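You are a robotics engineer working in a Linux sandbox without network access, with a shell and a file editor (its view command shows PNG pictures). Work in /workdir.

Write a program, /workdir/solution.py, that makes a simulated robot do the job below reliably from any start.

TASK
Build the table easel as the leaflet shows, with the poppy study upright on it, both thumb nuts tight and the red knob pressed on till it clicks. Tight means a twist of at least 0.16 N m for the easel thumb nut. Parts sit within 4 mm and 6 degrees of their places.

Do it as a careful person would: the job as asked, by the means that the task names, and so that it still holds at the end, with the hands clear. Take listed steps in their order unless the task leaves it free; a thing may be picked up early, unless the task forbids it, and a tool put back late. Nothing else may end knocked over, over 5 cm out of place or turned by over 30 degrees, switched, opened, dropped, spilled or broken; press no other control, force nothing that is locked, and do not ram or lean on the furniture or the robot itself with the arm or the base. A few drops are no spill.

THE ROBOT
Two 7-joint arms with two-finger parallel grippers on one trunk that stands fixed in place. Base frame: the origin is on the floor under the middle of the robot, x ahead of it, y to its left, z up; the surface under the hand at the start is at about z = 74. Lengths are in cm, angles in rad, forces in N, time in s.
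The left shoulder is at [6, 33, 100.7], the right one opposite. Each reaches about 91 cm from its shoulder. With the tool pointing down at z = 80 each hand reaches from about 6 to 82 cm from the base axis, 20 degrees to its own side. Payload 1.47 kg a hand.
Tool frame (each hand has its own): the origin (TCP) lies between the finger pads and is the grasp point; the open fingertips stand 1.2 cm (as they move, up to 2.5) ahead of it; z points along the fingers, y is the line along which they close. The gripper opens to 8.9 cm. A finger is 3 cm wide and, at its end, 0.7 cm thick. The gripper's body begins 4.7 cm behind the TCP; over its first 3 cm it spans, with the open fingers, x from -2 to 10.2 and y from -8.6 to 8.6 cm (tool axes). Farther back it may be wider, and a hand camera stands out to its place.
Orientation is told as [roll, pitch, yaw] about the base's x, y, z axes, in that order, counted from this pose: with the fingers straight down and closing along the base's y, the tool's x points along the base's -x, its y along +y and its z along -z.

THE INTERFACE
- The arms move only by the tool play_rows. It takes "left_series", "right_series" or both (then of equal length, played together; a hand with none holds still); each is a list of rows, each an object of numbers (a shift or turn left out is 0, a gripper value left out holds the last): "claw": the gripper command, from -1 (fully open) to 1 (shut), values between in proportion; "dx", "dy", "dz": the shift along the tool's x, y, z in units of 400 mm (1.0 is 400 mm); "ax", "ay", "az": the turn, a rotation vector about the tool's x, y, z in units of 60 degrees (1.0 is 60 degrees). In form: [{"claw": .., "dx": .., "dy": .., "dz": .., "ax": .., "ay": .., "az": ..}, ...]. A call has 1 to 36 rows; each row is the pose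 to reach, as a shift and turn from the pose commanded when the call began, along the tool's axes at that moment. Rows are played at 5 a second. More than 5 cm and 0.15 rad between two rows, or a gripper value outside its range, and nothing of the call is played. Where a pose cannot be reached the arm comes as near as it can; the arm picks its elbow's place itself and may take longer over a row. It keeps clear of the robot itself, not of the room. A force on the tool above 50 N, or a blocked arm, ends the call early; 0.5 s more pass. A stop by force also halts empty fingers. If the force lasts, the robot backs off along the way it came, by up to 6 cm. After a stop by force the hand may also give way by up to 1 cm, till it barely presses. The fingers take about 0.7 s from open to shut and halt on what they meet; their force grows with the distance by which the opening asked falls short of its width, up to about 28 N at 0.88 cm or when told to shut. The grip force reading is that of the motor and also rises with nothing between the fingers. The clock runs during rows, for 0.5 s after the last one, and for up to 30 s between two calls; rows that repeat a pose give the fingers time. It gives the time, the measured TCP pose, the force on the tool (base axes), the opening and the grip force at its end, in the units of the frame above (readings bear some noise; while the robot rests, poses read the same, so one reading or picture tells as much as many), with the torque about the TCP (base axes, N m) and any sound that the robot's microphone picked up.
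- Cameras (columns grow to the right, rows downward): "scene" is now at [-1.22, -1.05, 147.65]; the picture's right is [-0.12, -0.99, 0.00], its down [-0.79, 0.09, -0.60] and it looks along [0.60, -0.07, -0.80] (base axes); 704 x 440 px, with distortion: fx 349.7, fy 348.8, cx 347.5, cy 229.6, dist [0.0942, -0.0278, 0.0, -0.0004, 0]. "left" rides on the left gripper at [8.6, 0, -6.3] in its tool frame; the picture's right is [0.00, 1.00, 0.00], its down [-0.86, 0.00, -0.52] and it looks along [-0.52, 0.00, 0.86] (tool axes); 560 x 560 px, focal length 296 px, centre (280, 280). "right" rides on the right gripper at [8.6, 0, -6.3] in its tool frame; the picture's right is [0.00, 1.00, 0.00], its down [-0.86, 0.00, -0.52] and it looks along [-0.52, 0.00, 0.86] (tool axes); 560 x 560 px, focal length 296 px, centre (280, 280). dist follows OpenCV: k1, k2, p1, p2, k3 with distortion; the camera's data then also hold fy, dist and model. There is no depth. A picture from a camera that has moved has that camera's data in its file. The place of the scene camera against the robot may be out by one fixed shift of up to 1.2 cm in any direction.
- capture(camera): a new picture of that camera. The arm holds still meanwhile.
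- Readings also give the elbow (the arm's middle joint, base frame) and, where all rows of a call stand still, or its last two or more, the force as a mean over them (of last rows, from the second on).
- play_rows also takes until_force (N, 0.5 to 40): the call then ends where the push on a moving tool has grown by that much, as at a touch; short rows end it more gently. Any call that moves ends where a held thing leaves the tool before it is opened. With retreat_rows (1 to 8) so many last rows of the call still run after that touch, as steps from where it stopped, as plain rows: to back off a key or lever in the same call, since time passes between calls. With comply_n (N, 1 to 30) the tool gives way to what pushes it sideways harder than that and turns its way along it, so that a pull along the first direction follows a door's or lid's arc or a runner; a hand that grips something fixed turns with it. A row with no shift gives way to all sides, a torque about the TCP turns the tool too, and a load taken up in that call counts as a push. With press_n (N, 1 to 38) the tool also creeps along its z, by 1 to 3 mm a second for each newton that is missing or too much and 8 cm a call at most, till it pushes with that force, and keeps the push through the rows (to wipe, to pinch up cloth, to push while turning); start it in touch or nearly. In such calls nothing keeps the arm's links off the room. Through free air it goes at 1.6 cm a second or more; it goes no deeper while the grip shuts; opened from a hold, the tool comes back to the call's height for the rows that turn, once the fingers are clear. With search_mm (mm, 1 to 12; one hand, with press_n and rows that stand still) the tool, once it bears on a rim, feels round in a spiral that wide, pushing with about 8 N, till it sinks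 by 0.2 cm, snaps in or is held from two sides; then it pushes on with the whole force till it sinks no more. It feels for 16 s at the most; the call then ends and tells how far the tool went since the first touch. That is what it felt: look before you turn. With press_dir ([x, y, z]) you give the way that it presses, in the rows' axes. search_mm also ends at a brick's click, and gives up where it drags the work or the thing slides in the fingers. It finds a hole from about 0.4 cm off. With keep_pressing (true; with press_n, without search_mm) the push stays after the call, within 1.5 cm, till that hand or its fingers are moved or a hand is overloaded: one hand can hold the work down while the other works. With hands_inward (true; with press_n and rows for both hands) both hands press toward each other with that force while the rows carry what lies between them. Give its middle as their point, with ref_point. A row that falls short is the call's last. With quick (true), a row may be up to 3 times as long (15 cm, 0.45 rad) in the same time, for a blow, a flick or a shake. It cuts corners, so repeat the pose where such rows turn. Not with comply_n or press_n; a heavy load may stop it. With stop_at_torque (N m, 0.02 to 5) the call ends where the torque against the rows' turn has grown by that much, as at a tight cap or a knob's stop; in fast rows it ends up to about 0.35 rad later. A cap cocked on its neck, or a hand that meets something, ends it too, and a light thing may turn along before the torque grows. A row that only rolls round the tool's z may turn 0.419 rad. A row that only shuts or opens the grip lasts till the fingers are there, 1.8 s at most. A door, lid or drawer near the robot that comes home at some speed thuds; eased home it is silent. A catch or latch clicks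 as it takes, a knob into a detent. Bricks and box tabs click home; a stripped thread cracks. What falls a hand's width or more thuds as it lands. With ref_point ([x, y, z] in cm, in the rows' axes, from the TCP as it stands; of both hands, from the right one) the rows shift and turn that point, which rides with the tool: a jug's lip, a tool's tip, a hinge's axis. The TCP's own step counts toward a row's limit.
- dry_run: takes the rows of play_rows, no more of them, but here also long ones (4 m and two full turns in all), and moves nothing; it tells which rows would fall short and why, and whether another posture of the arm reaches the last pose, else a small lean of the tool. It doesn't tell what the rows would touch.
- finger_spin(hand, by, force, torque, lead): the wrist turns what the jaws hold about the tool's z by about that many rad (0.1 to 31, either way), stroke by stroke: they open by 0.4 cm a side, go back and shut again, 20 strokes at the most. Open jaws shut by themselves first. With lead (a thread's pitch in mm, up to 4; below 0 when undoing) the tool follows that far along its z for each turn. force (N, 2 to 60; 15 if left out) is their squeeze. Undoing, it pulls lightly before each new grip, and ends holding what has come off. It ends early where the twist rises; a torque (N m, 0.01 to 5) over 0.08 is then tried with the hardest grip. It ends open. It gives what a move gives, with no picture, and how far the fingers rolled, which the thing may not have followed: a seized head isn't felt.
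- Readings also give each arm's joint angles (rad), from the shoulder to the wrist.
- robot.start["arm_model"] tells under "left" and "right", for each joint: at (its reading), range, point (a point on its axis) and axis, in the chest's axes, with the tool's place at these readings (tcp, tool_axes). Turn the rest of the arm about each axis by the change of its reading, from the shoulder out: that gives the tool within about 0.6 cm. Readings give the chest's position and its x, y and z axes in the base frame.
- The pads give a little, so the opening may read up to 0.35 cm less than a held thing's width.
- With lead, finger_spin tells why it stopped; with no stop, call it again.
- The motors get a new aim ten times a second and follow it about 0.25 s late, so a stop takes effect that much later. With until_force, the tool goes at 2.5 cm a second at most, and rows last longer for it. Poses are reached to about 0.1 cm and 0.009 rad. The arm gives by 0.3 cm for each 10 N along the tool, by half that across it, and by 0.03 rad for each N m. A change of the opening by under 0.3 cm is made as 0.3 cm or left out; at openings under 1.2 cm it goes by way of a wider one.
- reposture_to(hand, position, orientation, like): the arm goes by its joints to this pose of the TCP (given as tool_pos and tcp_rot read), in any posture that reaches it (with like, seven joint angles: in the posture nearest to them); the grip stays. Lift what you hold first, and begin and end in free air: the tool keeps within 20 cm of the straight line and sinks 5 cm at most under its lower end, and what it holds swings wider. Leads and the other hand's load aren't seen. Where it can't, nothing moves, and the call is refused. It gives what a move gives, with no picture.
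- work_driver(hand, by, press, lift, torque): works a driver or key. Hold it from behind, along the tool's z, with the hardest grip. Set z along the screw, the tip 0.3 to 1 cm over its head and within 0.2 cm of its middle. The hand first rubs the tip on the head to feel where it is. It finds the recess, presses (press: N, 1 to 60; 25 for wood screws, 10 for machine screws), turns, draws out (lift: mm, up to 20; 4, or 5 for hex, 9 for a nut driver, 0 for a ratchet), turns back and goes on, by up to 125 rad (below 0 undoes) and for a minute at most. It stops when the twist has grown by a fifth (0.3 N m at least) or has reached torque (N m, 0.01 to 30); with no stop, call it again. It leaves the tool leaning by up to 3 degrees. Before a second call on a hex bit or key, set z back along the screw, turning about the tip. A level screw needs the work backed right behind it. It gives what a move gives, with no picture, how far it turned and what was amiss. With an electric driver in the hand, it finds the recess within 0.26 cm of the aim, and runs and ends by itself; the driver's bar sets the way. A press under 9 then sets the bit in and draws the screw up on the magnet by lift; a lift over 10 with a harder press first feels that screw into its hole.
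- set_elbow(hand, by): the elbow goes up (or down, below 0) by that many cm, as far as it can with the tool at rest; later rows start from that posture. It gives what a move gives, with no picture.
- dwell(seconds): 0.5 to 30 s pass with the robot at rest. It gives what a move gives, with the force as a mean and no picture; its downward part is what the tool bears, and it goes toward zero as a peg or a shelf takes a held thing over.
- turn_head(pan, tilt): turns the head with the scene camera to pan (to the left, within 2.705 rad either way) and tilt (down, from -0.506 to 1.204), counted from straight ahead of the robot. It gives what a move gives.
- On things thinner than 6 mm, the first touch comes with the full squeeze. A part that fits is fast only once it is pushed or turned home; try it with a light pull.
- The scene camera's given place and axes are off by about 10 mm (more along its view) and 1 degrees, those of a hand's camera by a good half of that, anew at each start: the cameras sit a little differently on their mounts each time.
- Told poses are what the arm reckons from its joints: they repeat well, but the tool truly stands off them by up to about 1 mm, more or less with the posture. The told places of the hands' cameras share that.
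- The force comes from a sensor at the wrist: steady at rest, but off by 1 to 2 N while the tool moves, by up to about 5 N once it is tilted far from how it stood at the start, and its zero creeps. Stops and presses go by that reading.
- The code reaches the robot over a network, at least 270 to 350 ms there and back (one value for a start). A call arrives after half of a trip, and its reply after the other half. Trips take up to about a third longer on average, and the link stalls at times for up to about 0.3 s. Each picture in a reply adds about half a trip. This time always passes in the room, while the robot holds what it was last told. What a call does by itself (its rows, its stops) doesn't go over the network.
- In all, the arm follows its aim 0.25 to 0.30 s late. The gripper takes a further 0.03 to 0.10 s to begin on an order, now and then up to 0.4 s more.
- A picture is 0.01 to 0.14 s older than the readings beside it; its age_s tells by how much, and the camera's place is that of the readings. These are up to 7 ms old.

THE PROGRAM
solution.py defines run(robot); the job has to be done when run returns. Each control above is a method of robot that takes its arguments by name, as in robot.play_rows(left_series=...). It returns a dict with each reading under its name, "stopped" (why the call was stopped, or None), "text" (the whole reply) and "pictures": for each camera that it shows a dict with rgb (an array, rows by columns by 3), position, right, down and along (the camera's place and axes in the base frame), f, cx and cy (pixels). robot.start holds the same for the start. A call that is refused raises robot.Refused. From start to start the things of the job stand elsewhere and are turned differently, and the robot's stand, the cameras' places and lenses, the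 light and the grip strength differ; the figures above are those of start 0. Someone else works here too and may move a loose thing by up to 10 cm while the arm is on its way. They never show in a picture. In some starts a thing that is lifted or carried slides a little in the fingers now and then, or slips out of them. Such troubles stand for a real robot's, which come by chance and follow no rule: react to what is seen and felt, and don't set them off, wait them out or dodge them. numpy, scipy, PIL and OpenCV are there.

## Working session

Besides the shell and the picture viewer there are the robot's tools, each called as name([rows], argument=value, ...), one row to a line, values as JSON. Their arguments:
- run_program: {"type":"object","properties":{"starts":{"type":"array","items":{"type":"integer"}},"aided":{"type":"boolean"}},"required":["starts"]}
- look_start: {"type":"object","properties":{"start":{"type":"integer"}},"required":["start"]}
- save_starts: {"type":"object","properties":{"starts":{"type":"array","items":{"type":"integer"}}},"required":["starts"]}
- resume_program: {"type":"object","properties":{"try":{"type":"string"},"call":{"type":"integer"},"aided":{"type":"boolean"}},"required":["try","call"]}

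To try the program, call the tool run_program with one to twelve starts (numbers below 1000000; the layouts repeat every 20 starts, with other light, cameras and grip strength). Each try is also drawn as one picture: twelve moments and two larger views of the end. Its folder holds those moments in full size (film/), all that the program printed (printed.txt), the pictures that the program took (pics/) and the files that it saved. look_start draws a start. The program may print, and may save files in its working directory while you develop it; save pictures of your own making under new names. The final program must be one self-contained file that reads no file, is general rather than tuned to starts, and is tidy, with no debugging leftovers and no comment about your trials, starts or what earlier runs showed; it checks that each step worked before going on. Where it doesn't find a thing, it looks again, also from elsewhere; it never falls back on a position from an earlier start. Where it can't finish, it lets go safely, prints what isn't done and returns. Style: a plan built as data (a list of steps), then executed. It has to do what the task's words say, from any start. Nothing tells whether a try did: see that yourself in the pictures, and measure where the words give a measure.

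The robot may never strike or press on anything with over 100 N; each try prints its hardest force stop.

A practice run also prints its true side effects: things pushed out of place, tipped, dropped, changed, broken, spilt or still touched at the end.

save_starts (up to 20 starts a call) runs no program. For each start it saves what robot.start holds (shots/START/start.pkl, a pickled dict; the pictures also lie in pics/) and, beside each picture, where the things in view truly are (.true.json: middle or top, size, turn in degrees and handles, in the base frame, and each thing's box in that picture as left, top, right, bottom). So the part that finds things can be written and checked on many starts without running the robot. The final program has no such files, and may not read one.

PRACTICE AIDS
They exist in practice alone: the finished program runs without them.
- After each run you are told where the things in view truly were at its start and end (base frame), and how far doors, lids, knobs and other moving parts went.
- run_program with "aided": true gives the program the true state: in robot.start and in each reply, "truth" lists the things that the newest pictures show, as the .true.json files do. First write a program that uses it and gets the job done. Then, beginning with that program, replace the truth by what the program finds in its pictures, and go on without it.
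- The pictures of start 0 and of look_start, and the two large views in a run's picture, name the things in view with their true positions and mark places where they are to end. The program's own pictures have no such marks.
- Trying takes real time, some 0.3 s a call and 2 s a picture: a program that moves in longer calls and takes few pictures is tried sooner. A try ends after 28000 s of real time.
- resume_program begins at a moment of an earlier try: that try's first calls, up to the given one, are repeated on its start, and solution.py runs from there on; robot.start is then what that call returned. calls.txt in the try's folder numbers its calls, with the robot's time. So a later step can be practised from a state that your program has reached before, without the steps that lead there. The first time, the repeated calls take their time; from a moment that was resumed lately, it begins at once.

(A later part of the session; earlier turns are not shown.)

View /workdir/v/m.png

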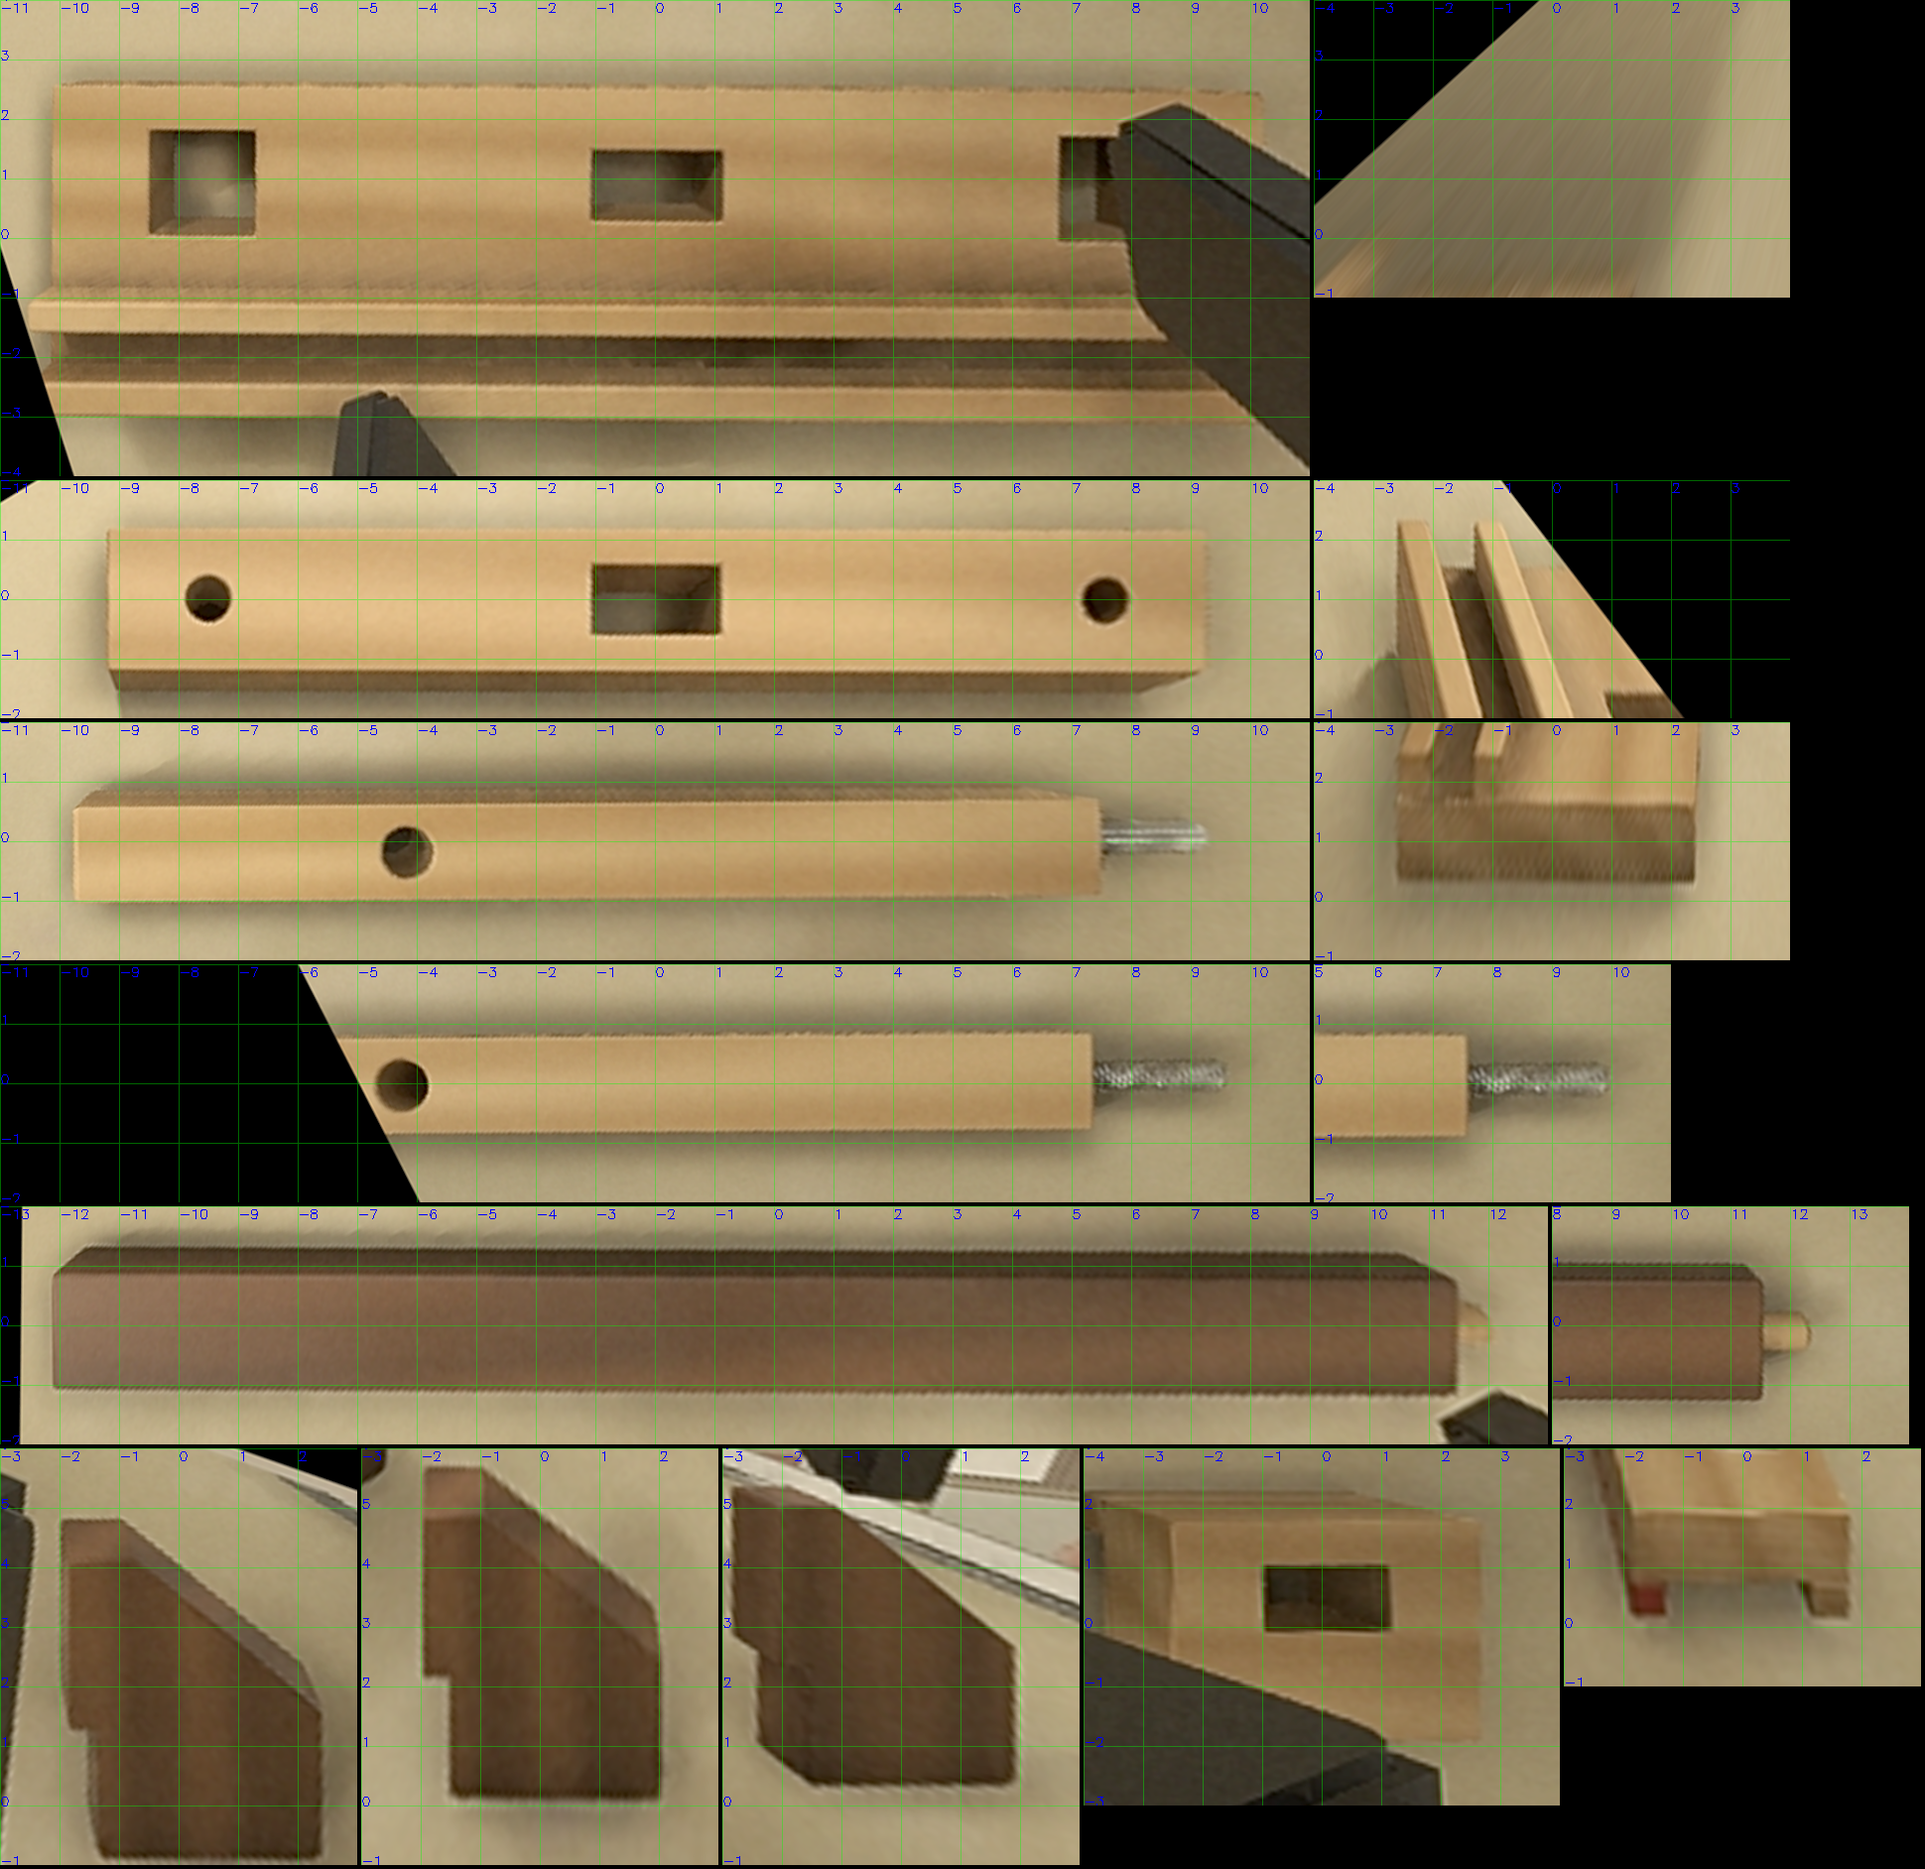

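```bash
cd /workdir; cat > t3.py <<'E'
from ba0 import *
def crop(f,x0,x1,y0,y1,s):
    im=cv2.imread(f)[y0:y1,x0:x1]; im=cv2.resize(im,None,fx=s,fy=s,interpolation=cv2.INTER_CUBIC); im=(255*(im/255.)**0.5).astype(np.uint8)
    for x in range((x0+19)//20*20,x1,20): cv2.putText(im,str(x),((x-x0)*s,12),0,0.45,(255,0,0),1); cv2.line(im,((x-x0)*s,0),((x-x0)*s,25),(255,0,0),1)
    for y in range((y0+19)//20*20,y1,20): cv2.putText(im,str(y),(0,(y-y0)*s),0,0.45,(255,0,0),1); cv2.line(im,(0,(y-y0)*s),(25,(y-y0)*s),(255,0,0),1)
    return im
from t2 import stack
stack([[crop('runs/004_start12/pics/030_left.png',0,200,330,560,4),crop('runs/005_start13/pics/026_left.png',0,200,310,540,4)],[crop('runs/005_start13/pics/014_left.png',60,260,290,520,4),crop('runs/005_start13/pics/007_left.png',170,370,290,520,4)]],'v/m.png')
E
python3 t3.py
```

```text
(no output)
```

View /workdir/v/m.png

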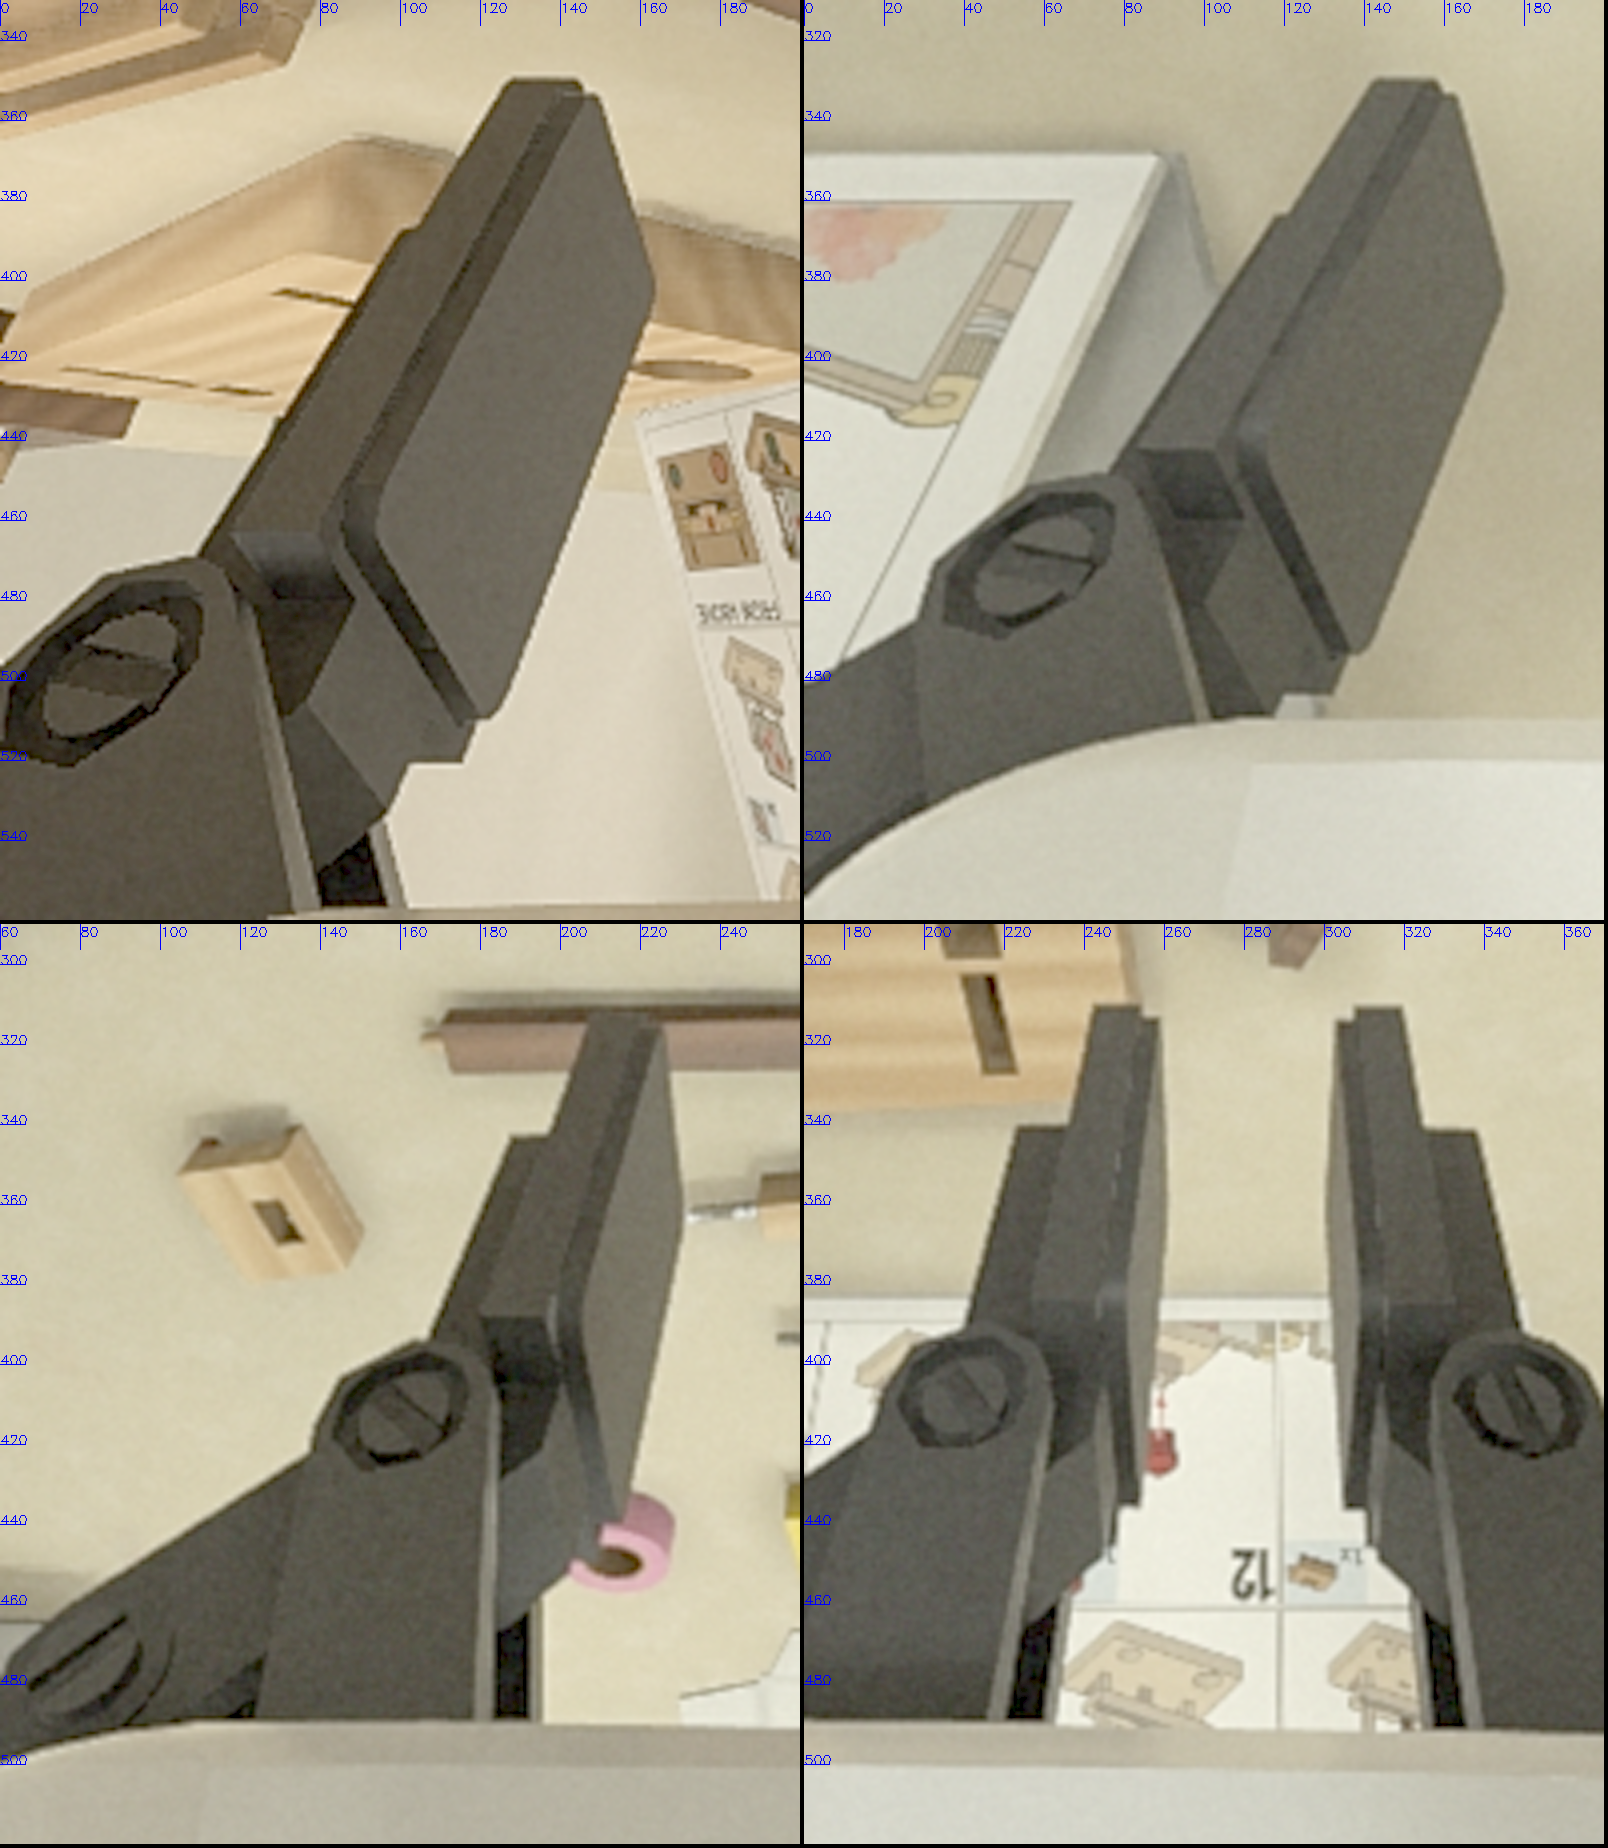

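```bash
mkdir -p /workdir/src; cd /workdir/src; cat > a_math.py <<'E'
"""Builds the table easel from its loose parts, in the order of the leaflet.

The hand cameras are calibrated on the fingers and the easel base. Every part is found by its
colour and outline and then located by fitting its edges. A part is gripped in a way that suits
both its pick-up and its place, lined up with its place by sight, and pushed home by feel.
Lengths are in cm, angles in rad, poses are 4 x 4 matrices in the robot's base frame.
"""
import itertools
from dataclasses import dataclass, field

import cv2
import numpy as np
from scipy import ndimage
from scipy.spatial.transform import Rotation

# ---------------------------------------------------------------------------- poses and boxes

X, Y, Z = np.eye(3)
PI = np.pi
TABLE = 74.0


def unit(v):
    v = np.asarray(v, float)
    return v / np.maximum(np.linalg.norm(v, axis=-1, keepdims=True), 1e-12)


def pose(position=(0, 0, 0), axes=None):
    T = np.eye(4)
    T[:3, 3] = position
    if axes is not None:
        T[:3, :3] = axes
    return T


def shift(x=0.0, y=0.0, z=0.0):
    return pose((x, y, z))


def turn(axis, angle):
    return pose(axes=cv2.Rodrigues(np.asarray(axis, float) * angle)[0])


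def inv(T):
    return pose(-T[:3, :3].T @ T[:3, 3], T[:3, :3].T)


def moved(T, points):
    return np.asarray(points, float) @ T[:3, :3].T + T[:3, 3]


def from_twist(v):
    """The pose for a shift (first three numbers) and a rotation vector (last three)."""
    return pose(v[:3], cv2.Rodrigues(np.array(v[3:], float))[0])


def to_twist(T):
    return np.r_[T[:3, 3], Rotation.from_matrix(T[:3, :3]).as_rotvec()]


def gap(A, B):
    """Distance and angle between two poses."""
    v = to_twist(inv(A) @ B)
    return np.linalg.norm(v[:3]), np.linalg.norm(v[3:])


def between(A, B, shares):
    v = to_twist(inv(A) @ B)
    return [A @ from_twist(v * s) for s in shares]


def yaw_of(T):
    return np.arctan2(T[1, 0], T[0, 0])


def wrapped(angle):
    return (angle + PI) % (2 * PI) - PI


class Boxes:
    """A set of oriented boxes: middles, axes (as columns) and half sizes."""

    def __init__(self, middle=(), axes=(), half=()):
        self.middle = np.reshape(np.asarray(middle, float), (-1, 3))
        self.axes = np.reshape(np.asarray(axes, float), (-1, 3, 3))
        self.half = np.reshape(np.asarray(half, float), (-1, 3))

    @staticmethod
    def of(*corner_pairs):
        lo, hi = np.array(corner_pairs, float).transpose(1, 0, 2)
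        return Boxes((lo + hi) / 2, [np.eye(3)] * len(lo), abs(hi - lo) / 2)

    @staticmethod
    def join(sets):
        sets = [Boxes()] + list(sets)
        return Boxes(*(np.concatenate([getattr(s, k) for s in sets])
                       for k in ("middle", "axes", "half")))

    def __len__(self):
        return len(self.middle)

    def __add__(self, other):
        return Boxes.join([self, other])

    def __getitem__(self, index):
        return Boxes(self.middle[index], self.axes[index], self.half[index])

    def at(self, T):
        """The boxes carried to one pose, or to each of several poses in turn."""
        T = np.reshape(T, (-1, 1, 4, 4))
        middle = (T[..., :3, :3] @ self.middle[..., None])[..., 0] + T[..., :3, 3]
        return Boxes(middle, T[..., :3, :3] @ self.axes, np.tile(self.half, (len(T), 1)))

    def grown(self, by):
        return Boxes(self.middle, self.axes, np.maximum(self.half + by, 0.01))

    def extent(self):
        return (abs(self.axes) @ self.half[..., None])[..., 0]

    def corners(self):
        signs = np.array(list(itertools.product((-1, 1), repeat=3)))
        return self.middle[:, None] + (self.half[:, None] * signs) @ self.axes.transpose(0, 2, 1)

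    def hide(self, points, eye):
        """Which of the points have a box between them and the eye."""
        if not len(self) or not len(points):
            return np.zeros(len(points), bool)
        start = ((eye - self.middle)[:, None] @ self.axes)
        way = (points - eye) @ self.axes
        way = np.where(abs(way) < 1e-9, 1e-9, way)
        a, b = (-self.half[:, None] - start) / way, (self.half[:, None] - start) / way
        enter, leave = np.minimum(a, b).max(2), np.maximum(a, b).min(2)
        return ((enter < leave) & (enter < 1) & (leave > 0)).any(0)

    def clearance(self, others, enough=3.0):
        """For each box its gap to the nearest of the others, by separating axes."""
        result = np.full(len(self), float(enough))
        if not len(self) or not len(others):
            return result
        near = np.ones((len(self), len(others)), bool)
        mine, theirs = self.extent() + enough, others.extent()
        for k in range(3):
            near &= (abs(self.middle[:, k, None] - others.middle[:, k])
                     < mine[:, k, None] + theirs[:, k])
        i, j = np.nonzero(near)
        C = self.axes[i].transpose(0, 2, 1) @ others.axes[j]
        t = ((others.middle[j] - self.middle[i])[:, None] @ self.axes[i])[:, 0]
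        a, b, A = self.half[i], others.half[j], abs(C)
        best = np.maximum((abs(t) - a - (A @ b[..., None])[..., 0]).max(1),
                          (abs(t[:, None] @ C)[:, 0] - b - (a[:, None] @ A)[:, 0]).max(1))
        for m, n in itertools.product(range(3), repeat=2):
            m1, m2, n1, n2 = (m + 1) % 3, (m + 2) % 3, (n + 1) % 3, (n + 2) % 3
            apart = (abs(t[:, m2] * C[:, m1, n] - t[:, m1] * C[:, m2, n])
                     - a[:, m1] * A[:, m2, n] - a[:, m2] * A[:, m1, n]
                     - b[:, n1] * A[:, m, n2] - b[:, n2] * A[:, m, n1])
            length = np.sqrt(np.maximum(1 - C[:, m, n] ** 2, 0))
            best = np.maximum(best, np.where(length > 0.05, apart / (length + 1e-9), -np.inf))
        np.minimum.at(result, i, best)
        return result


E
cat > b_shapes.py <<'E'
# ---------------------------------------------------------------------------- shapes

def spread(n):
    """n numbers in 0..1 such that those under any limit lie evenly along the list."""
    return (np.arange(n) * 0.61803398875 + 0.3) % 1


class Shape:
    """What a thing looks like (edge points, round flanks) and the room that it takes (boxes)."""
    SPACING = 0.12

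    def __init__(self, colour=None):
        self.colour = colour
        self.edges = np.zeros((0, 14))    # point, tangent, the two faces' normals, rank, spacing
        self.flanks = []
        self.hull = Boxes()
        self.core = Boxes()

    def _add(self, points, tangents, normal_a, normal_b, spacing):
        n = len(points)
        columns = [np.broadcast_to(v, (n, 3)) for v in (points, tangents, normal_a, normal_b)]
        self.edges = np.vstack([self.edges, np.column_stack(columns + [spread(n), [spacing] * n])])
        return self

    def line(self, a, b, normal_a, normal_b):
        a, b = np.asarray(a, float), np.asarray(b, float)
        length = np.linalg.norm(b - a)
        inset = min(0.12, length / 3) / length
        shares = np.linspace(inset, 1 - inset, max(1, int(length / self.SPACING) - 1))
        return self._add(a + shares[:, None] * (b - a), unit(b - a), normal_a, normal_b,
                         self.SPACING)

    def ring(self, middle, axis, radius, hole=False, faces=((1, 0), (0, 1))):
        """A round edge; faces gives its two faces' normals as (along the axis, outward)."""
        n = max(24, int(2 * PI * radius / self.SPACING))
        a = (np.arange(n)[:, None] + 0.5) * 2 * PI / n
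        u = unit(np.cross(axis, X if abs(axis[0]) < 0.5 else Y))
        out = np.cos(a) * u + np.sin(a) * np.cross(axis, u)
        normals = [unit(s * axis + r * out) for s, r in (((1, 0), (1, 0)) if hole else faces)]
        return self._add(middle + radius * out, np.cross(axis, out), *normals, 2 * PI * radius / n)

    def window(self, x, y, z, half_x, half_y, side=1):
        """The rim of an oblong hole in a level face."""
        c = [(x + i * half_x, y + j * half_y, z) for i, j in ((-1, -1), (1, -1), (1, 1), (-1, 1))]
        for k in range(4):
            self.line(c[k - 1], c[k], side * Z, side * Z)
        return self

    def prism(self, outline, axis, lo, hi):
        """A counter-clockwise outline, drawn out along x (outline in y, z) or z (in x, y)."""
        u, v, w = (Y, Z, X) if axis == "x" else (X, Y, Z)
        corners = np.array([a * u + b * v for a, b in outline])
        sides = np.roll(corners, -1, 0) - corners
        normals = unit(np.cross(sides, w))
        for k, corner in enumerate(corners):
            for level, face in ((lo, -w), (hi, w)):
                self.line(corner + level * w, corner + sides[k] + level * w, normals[k], face)
            if np.cross(normals[k - 1], normals[k]) @ w > 0.55:
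                self.line(corner + lo * w, corner + hi * w, normals[k - 1], normals[k])
        return self

    def solid(self, lo, hi):
        self.hull += Boxes.of((lo, hi))
        self.core += Boxes.of((lo, hi)).grown(-0.03)
        return self

    def block(self, lo, hi):
        outline = [(lo[0], lo[1]), (hi[0], lo[1]), (hi[0], hi[1]), (lo[0], hi[1])]
        return self.prism(outline, "z", lo[2], hi[2]).solid(lo, hi)

    def rod(self, radius, lo, hi, axis=Z, ends=(True, True)):
        """A cylinder about an axis through the origin."""
        self.flanks.append((lo * axis, hi * axis, radius))
        for level, side, shown in zip((lo, hi), (-1, 1), ends):
            if shown:
                self.ring(level * axis, side * axis, radius)
        upright = np.eye(4) if axis[2] else turn(X, -PI / 2)
        for angle in np.arange(4) * PI / 4 if radius > 1.5 else (0, PI / 2):
            wide, narrow = radius * np.array((0.97, 0.4) if radius > 1.5 else (1.0, 0.65))
            self.hull += Boxes.of(((-wide, -narrow, lo), (wide, narrow, hi))).at(
                upright @ turn(Z, angle))
        inner = 0.68 * radius
        self.core += Boxes.of(((-inner, -inner, lo + 0.03), (inner, inner, hi - 0.03))).at(upright)
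        return self

    def outline(self, eye, spacing):
        """Points and tangents of the edges that face the eye, about spacing (rad) apart."""
        e = self.edges
        sight = eye - e[:, :3]
        distance = np.linalg.norm(sight, axis=1)
        facing = np.maximum((e[:, 6:9] * sight).sum(1), (e[:, 9:12] * sight).sum(1)) / distance
        across = np.linalg.norm(np.cross(e[:, 3:6], sight), axis=1) / distance
        keep = (facing > 0.03) & (e[:, 12] * spacing < e[:, 13] * across / distance)
        points, tangents = [e[keep, :3]], [e[keep, 3:6]]
        for a, b, radius in self.flanks:
            axis = unit(b - a)
            out = eye - a - axis * ((eye - a) @ axis)
            far = np.linalg.norm(out)
            if far > 1.2 * radius:
                away = np.linalg.norm(eye - (a + b) / 2)
                n = max(1, int(np.linalg.norm(b - a) * far / away ** 2 / spacing))
                line = a + (np.arange(n)[:, None] + 0.5) / n * (b - a)
                for side in (-1, 1):
                    lean = radius / far
                    normal = (lean * out + side * np.sqrt(1 - lean ** 2) * np.cross(axis, out))
                    points.append(line + radius * normal / far)
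                    tangents.append(np.tile(axis, (n, 1)))
        points, tangents = np.vstack(points), np.vstack(tangents)
        keep = ~self.core.hide(points, eye)
        return points[keep], tangents[keep]


E
cat > d_vision.py <<'E'
# ---------------------------------------------------------------------------- fitting edges

class Guess:
    """A pose that is known roughly, with the covariance of a twist in its own axes."""

    def __init__(self, T=None, cm=0.1, rad=0.01):
        self.T = np.eye(4) if T is None else np.array(T)
        self.doubt(cm, rad)

    def doubt(self, cm, rad, axes=None):
        """Sets the uncertainty; with axes, the figures hold along those of the parent frame."""
        self.cov = np.diag(np.r_[np.ones(3) * cm, np.ones(3) * rad] ** 2)
        if axes is not None:
            into = np.kron(np.eye(2), self.T[:3, :3].T @ axes)
            self.cov = into @ self.cov @ into.T
        return self

    def sigma(self, point=(0, 0, 0)):
        """The standard deviation of a point that rides with the pose, along its own axes."""
        J = np.hstack([np.eye(3), np.cross(np.eye(3), point).T])
        return np.sqrt(np.diag(J @ self.cov @ J.T))


def resolve(chain):
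    """The product of a chain of poses and guesses, and the frame of each guess in it."""
    T, frames = np.eye(4), []
    for link in chain:
        T = T @ (link.T if isinstance(link, Guess) else link)
        if isinstance(link, Guess):
            frames.append((link, T))
    return T, frames


class View:
    """One picture, with the chain of poses that leads to its camera."""
    MIX = np.array([[0.33, 0.45, 0.22], [1.3, -1.3, 0.0], [0.45, 0.45, -0.9]], np.float32)

    def __init__(self, picture, chain, hand):
        self.rgb = np.asarray(picture["rgb"])[..., :3]
        self.chain, self.hand = chain, hand
        self.f = float(picture["f"])
        self.centre = np.array([picture["cx"], picture["cy"]], float) - 0.5
        self.size = np.array(self.rgb.shape[1::-1])
        mixed = cv2.transform(self.rgb.astype(np.float32), self.MIX)
        smooth = cv2.GaussianBlur(mixed, (0, 0), 0.6)
        smooth[..., 1:] = cv2.GaussianBlur(mixed[..., 1:], (0, 0), 1.0)
        light = cv2.GaussianBlur(smooth[..., 0], (0, 0), 6.0)[..., None] + 40
        self.slopes = [cv2.Scharr(smooth, cv2.CV_32F, *d) / (32 * light) for d in ((1, 0), (0, 1))]

    @property
    def T(self):
        return resolve(self.chain)[0]

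    def project(self, points):
        local = moved(inv(self.T), points)
        depth = np.maximum(local[..., 2:], 1e-3)
        return self.f * local[..., :2] / depth + self.centre, depth[..., 0]

    def contains(self, pixels, border=4):
        return ((pixels > border) & (pixels < self.size - 1 - border)).all(-1)

    def strength(self, pixels, normals, reach):
        """How clear an edge lies at each step along the normals, from -reach to reach."""
        steps = np.arange(-reach, reach + 1, dtype=np.float32)
        grid = pixels[:, None] + steps[:, None] * normals[:, None]
        along = (normals[:, ::-1] * (1, -1))[:, None]
        grids = [np.float32(grid + k * along) for k in (-1.3, 0, 1.3)]
        gx, gy = (sum(cv2.remap(s, g, None, cv2.INTER_LINEAR) for g in grids) / 3
                  for s in self.slopes)
        nx, ny = np.float32(normals.T)[:, :, None, None]
        across = np.linalg.norm(gx * nx + gy * ny, axis=2)
        return np.maximum(across - 0.5 * np.linalg.norm(gx * ny - gy * nx, axis=2), 0)


class Sighting:
    """The edges of one shape that a view should show, and where the picture has them."""
    STEP = 4.0
    FAINT = 0.02

    def __init__(self, view, shape, chain, blockers=None):
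        self.view, self.shape, self.chain = view, shape, chain
        self.blockers = Boxes() if blockers is None else blockers
        self.select()

    def select(self):
        T, eye = resolve(self.chain)[0], self.view.T[:3, 3]
        points, tangents = self.shape.outline(moved(inv(T), eye), self.STEP / self.view.f)
        pixels, depth = self.view.project(moved(T, points))
        keep = np.flatnonzero(self.view.contains(pixels) & (depth > 2))
        keep = keep[~self.blockers.hide(moved(T, points[keep]), eye)]
        self.points, self.tangents = points[keep], tangents[keep]
        self.miss = np.full(len(keep), np.inf)
        self.trust = np.zeros(len(keep))

    def __len__(self):
        return len(self.points)

    def linearise(self, free):
        """Pixels, edge normals, and how the edges move along those with the free guesses."""
        T, own = resolve(self.chain)
        C, others = resolve(self.view.chain)
        world = moved(T, self.points)
        local = moved(inv(C), world)
        flat = local[:, :2] / local[:, 2:]
        t = self.tangents @ T[:3, :3].T @ C[:3, :3]
        normals = unit(t[:, :2] - flat * t[:, 2:])[:, ::-1] * (1, -1)
        pull = np.column_stack([normals, -(normals * flat).sum(1)]) * self.view.f / local[:, 2:]
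        pull = pull @ C[:3, :3].T
        J = np.zeros((len(world), 6 * len(free)))
        for frames, sign in ((own, 1), (others, -1)):
            for guess, F in frames:
                if guess in free:
                    k = 6 * free.index(guess)
                    J[:, k:k + 3] += sign * pull @ F[:3, :3]
                    J[:, k + 3:k + 6] += sign * np.cross(world - F[:3, 3], pull) @ F[:3, :3]
        return self.view.f * flat + self.view.centre, normals, J

    def match(self, reach):
        """Takes for each point the clearest edge nearby."""
        pixels, normals, _ = self.linearise([])
        g = self.view.strength(pixels, normals, int(np.ceil(reach)) + 1)
        left, mid, right = g[:, :-2], g[:, 1:-1], g[:, 2:]
        steps = np.arange(mid.shape[1]) - mid.shape[1] // 2
        peak = (mid >= left) & (mid > right)
        offset = steps + peak * 0.5 * (right - left) / np.maximum(2 * mid - left - right, 1e-9)
        clear = peak * mid ** 2 / (mid ** 2 + self.FAINT ** 2)
        rows, best = np.arange(len(g)), (clear / (1 + (offset / reach * 1.5) ** 2)).argmax(1)
        self.found = pixels + offset[rows, best, None] * normals
        self.trust = clear[rows, best]
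        self.miss = offset[rows, best]

    def support(self):
        """The number of points that lie on an edge of the picture."""
        return float((np.minimum(self.trust / 0.4, 1) * (abs(self.miss) < 1.2)).sum())


def support(sightings):
    """The share of the expected edges that the pictures bear out."""
    return sum(s.support() for s in sightings) / max(sum(len(s) for s in sightings), 12)


def search(sightings, guess):
    """Moves a guess to where the edges agree best, anywhere within its uncertainty."""
    root = np.linalg.cholesky(guess.cov + 1e-12 * np.eye(6))
    tables, slopes = [], []
    parts = [(s, *s.linearise([guess])) for s in sightings if len(s)]
    if not parts:
        return
    swing = np.percentile(np.linalg.norm(np.vstack([p[3] for p in parts]) @ root, axis=1), 90)
    if swing < 0.8:
        return
    reach = int(min(3 * swing + 2, 70))
    every = max(1, sum(len(p[0]) for p in parts) // 220)
    for s, pixels, normals, J in parts:
        g = s.view.strength(pixels[::every], normals[::every], reach)
        tables.append(g ** 2 / (g ** 2 + (1.5 * s.FAINT) ** 2))
        slopes.append(J[::every] @ root)
    table, slope = np.vstack(tables), np.float32(np.vstack(slopes))
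    table = np.pad(table - ndimage.uniform_filter1d(table, 9) * 0.5, ((0, 0), (1, 1)))
    first = (np.arange(len(table)) * table.shape[1])[:, None]
    random = np.random.default_rng(0)
    tried, blur = np.vstack([np.zeros(6), random.normal(size=(2500, 6)) * 1.2]), min(swing / 4, 4)
    for _ in range(6):
        soft = ndimage.gaussian_filter1d(table, max(blur, 0.6)).ravel()
        at = np.clip(slope @ np.float32(tried.T) + reach + 1.5, 0, table.shape[1] - 1)
        score = soft[first + at.astype(np.int32)].mean(0)
        score = score / max(score.max(), 1e-6) - 0.008 * (tried ** 2).sum(1)
        best = tried[np.argsort(-score)[:40]]
        stiffness = slope.T @ slope / len(slope) / max(blur, 0.5) ** 2 + 4 * np.eye(6)
        jitter = random.normal(size=(1000, 6)) @ np.linalg.inv(np.linalg.cholesky(stiffness))
        tried, blur = np.vstack([best, np.repeat(best, 25, 0) + 0.6 * jitter]), blur * 0.6
    guess.T = guess.T @ from_twist(root @ best[0])


def fit(sightings, free, rough=(), reaches=(3.5, 2.5, 1.8)):
    """Adjusts the free guesses so that the edges meet; the rough ones are searched for first."""
    before = [g.T.copy() for g in free]
    prior = np.zeros((6 * len(free),) * 2)
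    for k, g in enumerate(free):
        prior[6 * k:6 * k + 6, 6 * k:6 * k + 6] = np.linalg.inv(g.cov + 1e-12 * np.eye(6))
    for guess, which in rough:
        search(which, guess)
        for s in sightings:
            if any(link is guess for link in s.chain + s.view.chain):
                s.select()
    sightings = [s for s in sightings if len(s)]
    H = prior
    for reach in reaches:
        for s in sightings:
            s.match(reach)
        for scale in (reach / 2, reach / 3, reach / 3):
            away = np.concatenate([to_twist(inv(T) @ g.T) for T, g in zip(before, free)])
            H, b = prior.copy(), -prior @ away
            for s in sightings:
                pixels, normals, J = s.linearise(free)
                s.miss = ((s.found - pixels) * normals).sum(1)
                weight = 1.5 * s.trust / (1 + (s.miss / scale) ** 2) ** 2
                H += J.T @ (weight[:, None] * J)
                b += J.T @ (weight * s.miss)
            for g, step in zip(free, np.linalg.solve(H, b).reshape(-1, 6)):
                g.T = g.T @ from_twist(step)
    cov = np.linalg.inv(H)
    for k, g in enumerate(free):
        g.cov = cov[6 * k:6 * k + 6, 6 * k:6 * k + 6]


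E
cd /workdir; cat > dev.py <<'E'
"""development helpers (not part of the solution)"""
import glob,pickle,json,sys,os,time
import numpy as np, cv2
from geo import load, loadpic
def source(parts=None):
    return ''.join(open(f).read() for f in sorted(glob.glob('/workdir/src/[a-y]_*.py')) if parts is None or os.path.basename(f)[0] in parts)
def overlay(sightings,scale=2,crop=None,view=None,gamma=0.8):
    v=view or sightings[0].view
    im=cv2.resize(v.rgb[:,:,::-1],None,fx=scale,fy=scale,interpolation=cv2.INTER_CUBIC); im=(255*(im/255.)**gamma).astype(np.uint8).copy()
    allp=[]
    for s in sightings:
        if s.view is not v or not len(s): continue
        px,n,_=s.linearise([]); allp.append(px)
        for p,m,t in zip(px,s.miss,s.trust):
            c=(0,255,0) if abs(m)<1.2 and t>0.3 else (0,0,255)
            cv2.circle(im,tuple(np.round(((p+.5)*scale-.5)*16).astype(int)),14,c,-1,cv2.LINE_AA,4)
    if crop is True and allp:
        a=np.vstack(allp); lo=np.maximum(a.min(0)-15,0); hi=a.max(0)+15; crop=(lo[0],hi[0],lo[1],hi[1])
    if crop is not None and crop is not True:
        x0,x1,y0,y1=[int(k*scale) for k in crop]; im=im[y0:y1,x0:x1]
    return im
def tile(ims,out,width=2000,labels=None):
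    rows=[];cur=[];w=0
    for k,i in enumerate(ims):
        if labels is not None:
            i=i.copy(); cv2.putText(i,str(labels[k]),(3,14),0,0.5,(0,0,0),3); cv2.putText(i,str(labels[k]),(3,14),0,0.5,(0,255,255),1)
        if cur and w+i.shape[1]>width: rows.append(cur);cur=[];w=0
        cur.append(i);w+=i.shape[1]+3
    rows.append(cur); R=[]
    for r in rows:
        h=max(i.shape[0] for i in r); R.append(np.hstack([np.pad(i,((0,h-i.shape[0]+3),(0,3),(0,0))) for i in r]))
    w=max(r.shape[1] for r in R); cv2.imwrite(out,np.vstack([np.pad(r,((0,0),(0,w-r.shape[1]),(0,0))) for r in R]))
np.set_printoptions(precision=3,suppress=True,linewidth=200)
E
cat > t4.py <<'E'
from dev import *
exec(source('abd'))
from t2 import grid,stack,TT
def base_shape():
    s=Shape()
    c=0.45
    s.prism([(-11.5+c,-8),(11.5-c,-8),(11.5-.13,-8+.13),(11.5,-8+c),(11.5,8-c),(11.5-.13,8-.13),(11.5-c,8),(-11.5+c,8),(-11.5+.13,8-.13),(-11.5,8-c),(-11.5,-8+c),(-11.5+.13,-8+.13)],'z',0,2.8).solid((-11.3,-7.8,0),(11.3,7.8,2.8))
    for x in(-7.5,7.5): s.window(x,2,2.8,.84,.84).window(x,5.05,2.8,.54,1.84)
    s.window(0,2,2.8,1.04,.54).ring(np.array([-7,-5,2.8]),Z,2.27,hole=True).ring(np.array([7,-5,2.8]),Z,1.87,hole=True)
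    return s
def campose(p): return pose(p['position'],Rotation.from_matrix(np.stack([p['right'],p['down'],p['along']],1)).as_matrix())
al=np.array([-0.5175,0,0.8557]); MOUNT=pose((8.62,0,-6.28),np.stack([Y,np.cross(al,Y),al],1))
def hand(T): return Boxes.of(((-1.8,4.3,-5),(1.8,8,1.4)),((-1.8,-8,-5),(1.8,-4.3,1.4)),((-3,-6,-10),(3,6,-3.8))).at(T@inv(MOUNT))
if __name__=='__main__':
  B=base_shape()
  for side in('left','right'):
    cal=Guess(cm=.5,rad=.01); base=Guess(shift(49.6,-8.5,74)@turn(Z,np.radians(85.6)),(.1,.1,.03),(.001,.001,.01))
    S=[];D=[]
    for f in sorted(glob.glob(f'runs/004_start12/pics/*_{side}.png'))[1:]:
        p=loadpic(f); C=campose(p); d=Guess(cm=.06,rad=.002); v=View(p,[C,d,cal],hand(C))
        s=Sighting(v,B,[base],v.hand)
        if len(s)>40: S.append(s);D.append(d)
    t=time.time()
    fit(S,[cal,base],[(cal,S)]); cal.doubt(.5,.01); base.doubt((.1,.1,.03),(.001,.001,.01))
    fit(S,[cal,base]+D); print(time.time()-t,to_twist(cal.T),np.sqrt(np.diag(cal.cov)),to_twist(base.T))
    for s,d in zip(S,D): print(len(s),round(support([s]),2),np.median(abs(s.miss)).round(2),to_twist(d.T))
    np.save(f'cal12{side}.npy',to_twist(cal.T))
    tile([overlay([s],1.2) for s in S[:6]],f'v/m{side}.png',2100)
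E
python3 t4.py
```

```text
0.16955065727233887 [ 0.046 -0.198 -0.473 -0.004  0.008 -0.008] [0.033 0.033 0.034 0.001 0.001 0.001] [49.641 -8.606 74.063  0.001 -0.001  1.496]
389 1.0 0.11 [-0.01   0.019  0.015 -0.001 -0.001 -0.   ]
406 1.0 0.09 [ 0.009  0.003 -0.023 -0.001  0.001  0.   ]
404 1.0 0.1 [ 0.011  0.01  -0.024 -0.001  0.001  0.   ]
406 0.98 0.19 [-0.04  -0.007  0.026  0.     0.002  0.001]
428 0.97 0.11 [ 0.016 -0.009  0.035 -0.001 -0.001  0.   ]
406 0.89 0.19 [ 0.006 -0.012 -0.008 -0.    -0.    -0.   ]
185 0.81 0.29 [ 0.011 -0.009 -0.009  0.001  0.001  0.   ]
235 0.83 0.17 [-0.012 -0.002 -0.014  0.    -0.001  0.   ]
235 0.73 0.2 [-0.028  0.008  0.001  0.001 -0.001 -0.001]
50 0.66 0.2 [-0.015  0.01  -0.007 -0.    -0.001  0.   ]
90 0.57 0.56 [-0.009 -0.004 -0.008  0.    -0.    -0.   ]
79 0.59 0.34 [ 0.027 -0.001 -0.001  0.     0.    -0.001]
85 0.75 0.42 [ 0.028 -0.002  0.011  0.     0.001 -0.001]
87 0.54 0.54 [ 0.005 -0.005  0.007  0.001 -0.     0.001]
0.058417320251464844 [-0.2    0.075  0.321  0.003 -0.004 -0.002] [0.099 0.065 0.066 0.002 0.002 0.003] [49.645 -8.456 73.993  0.    -0.001  1.494]
67 0.63 0.62 [ 0.013 -0.014 -0.002  0.     0.     0.   ]
68 0.63 0.64 [ 0.022 -0.013  0.021 -0.     0.     0.   ]
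245 0.77 0.3 [-0.02   0.013 -0.001  0.    -0.    -0.   ]
245 0.76 0.3 [-0.015  0.004 -0.003 -0.    -0.    -0.   ]
221 0.95 0.19 [-0.005  0.01  -0.019 -0.    -0.001  0.   ]
99 0.58 0.38 [0.003 0.001 0.003 0.    0.    0.   ]
```

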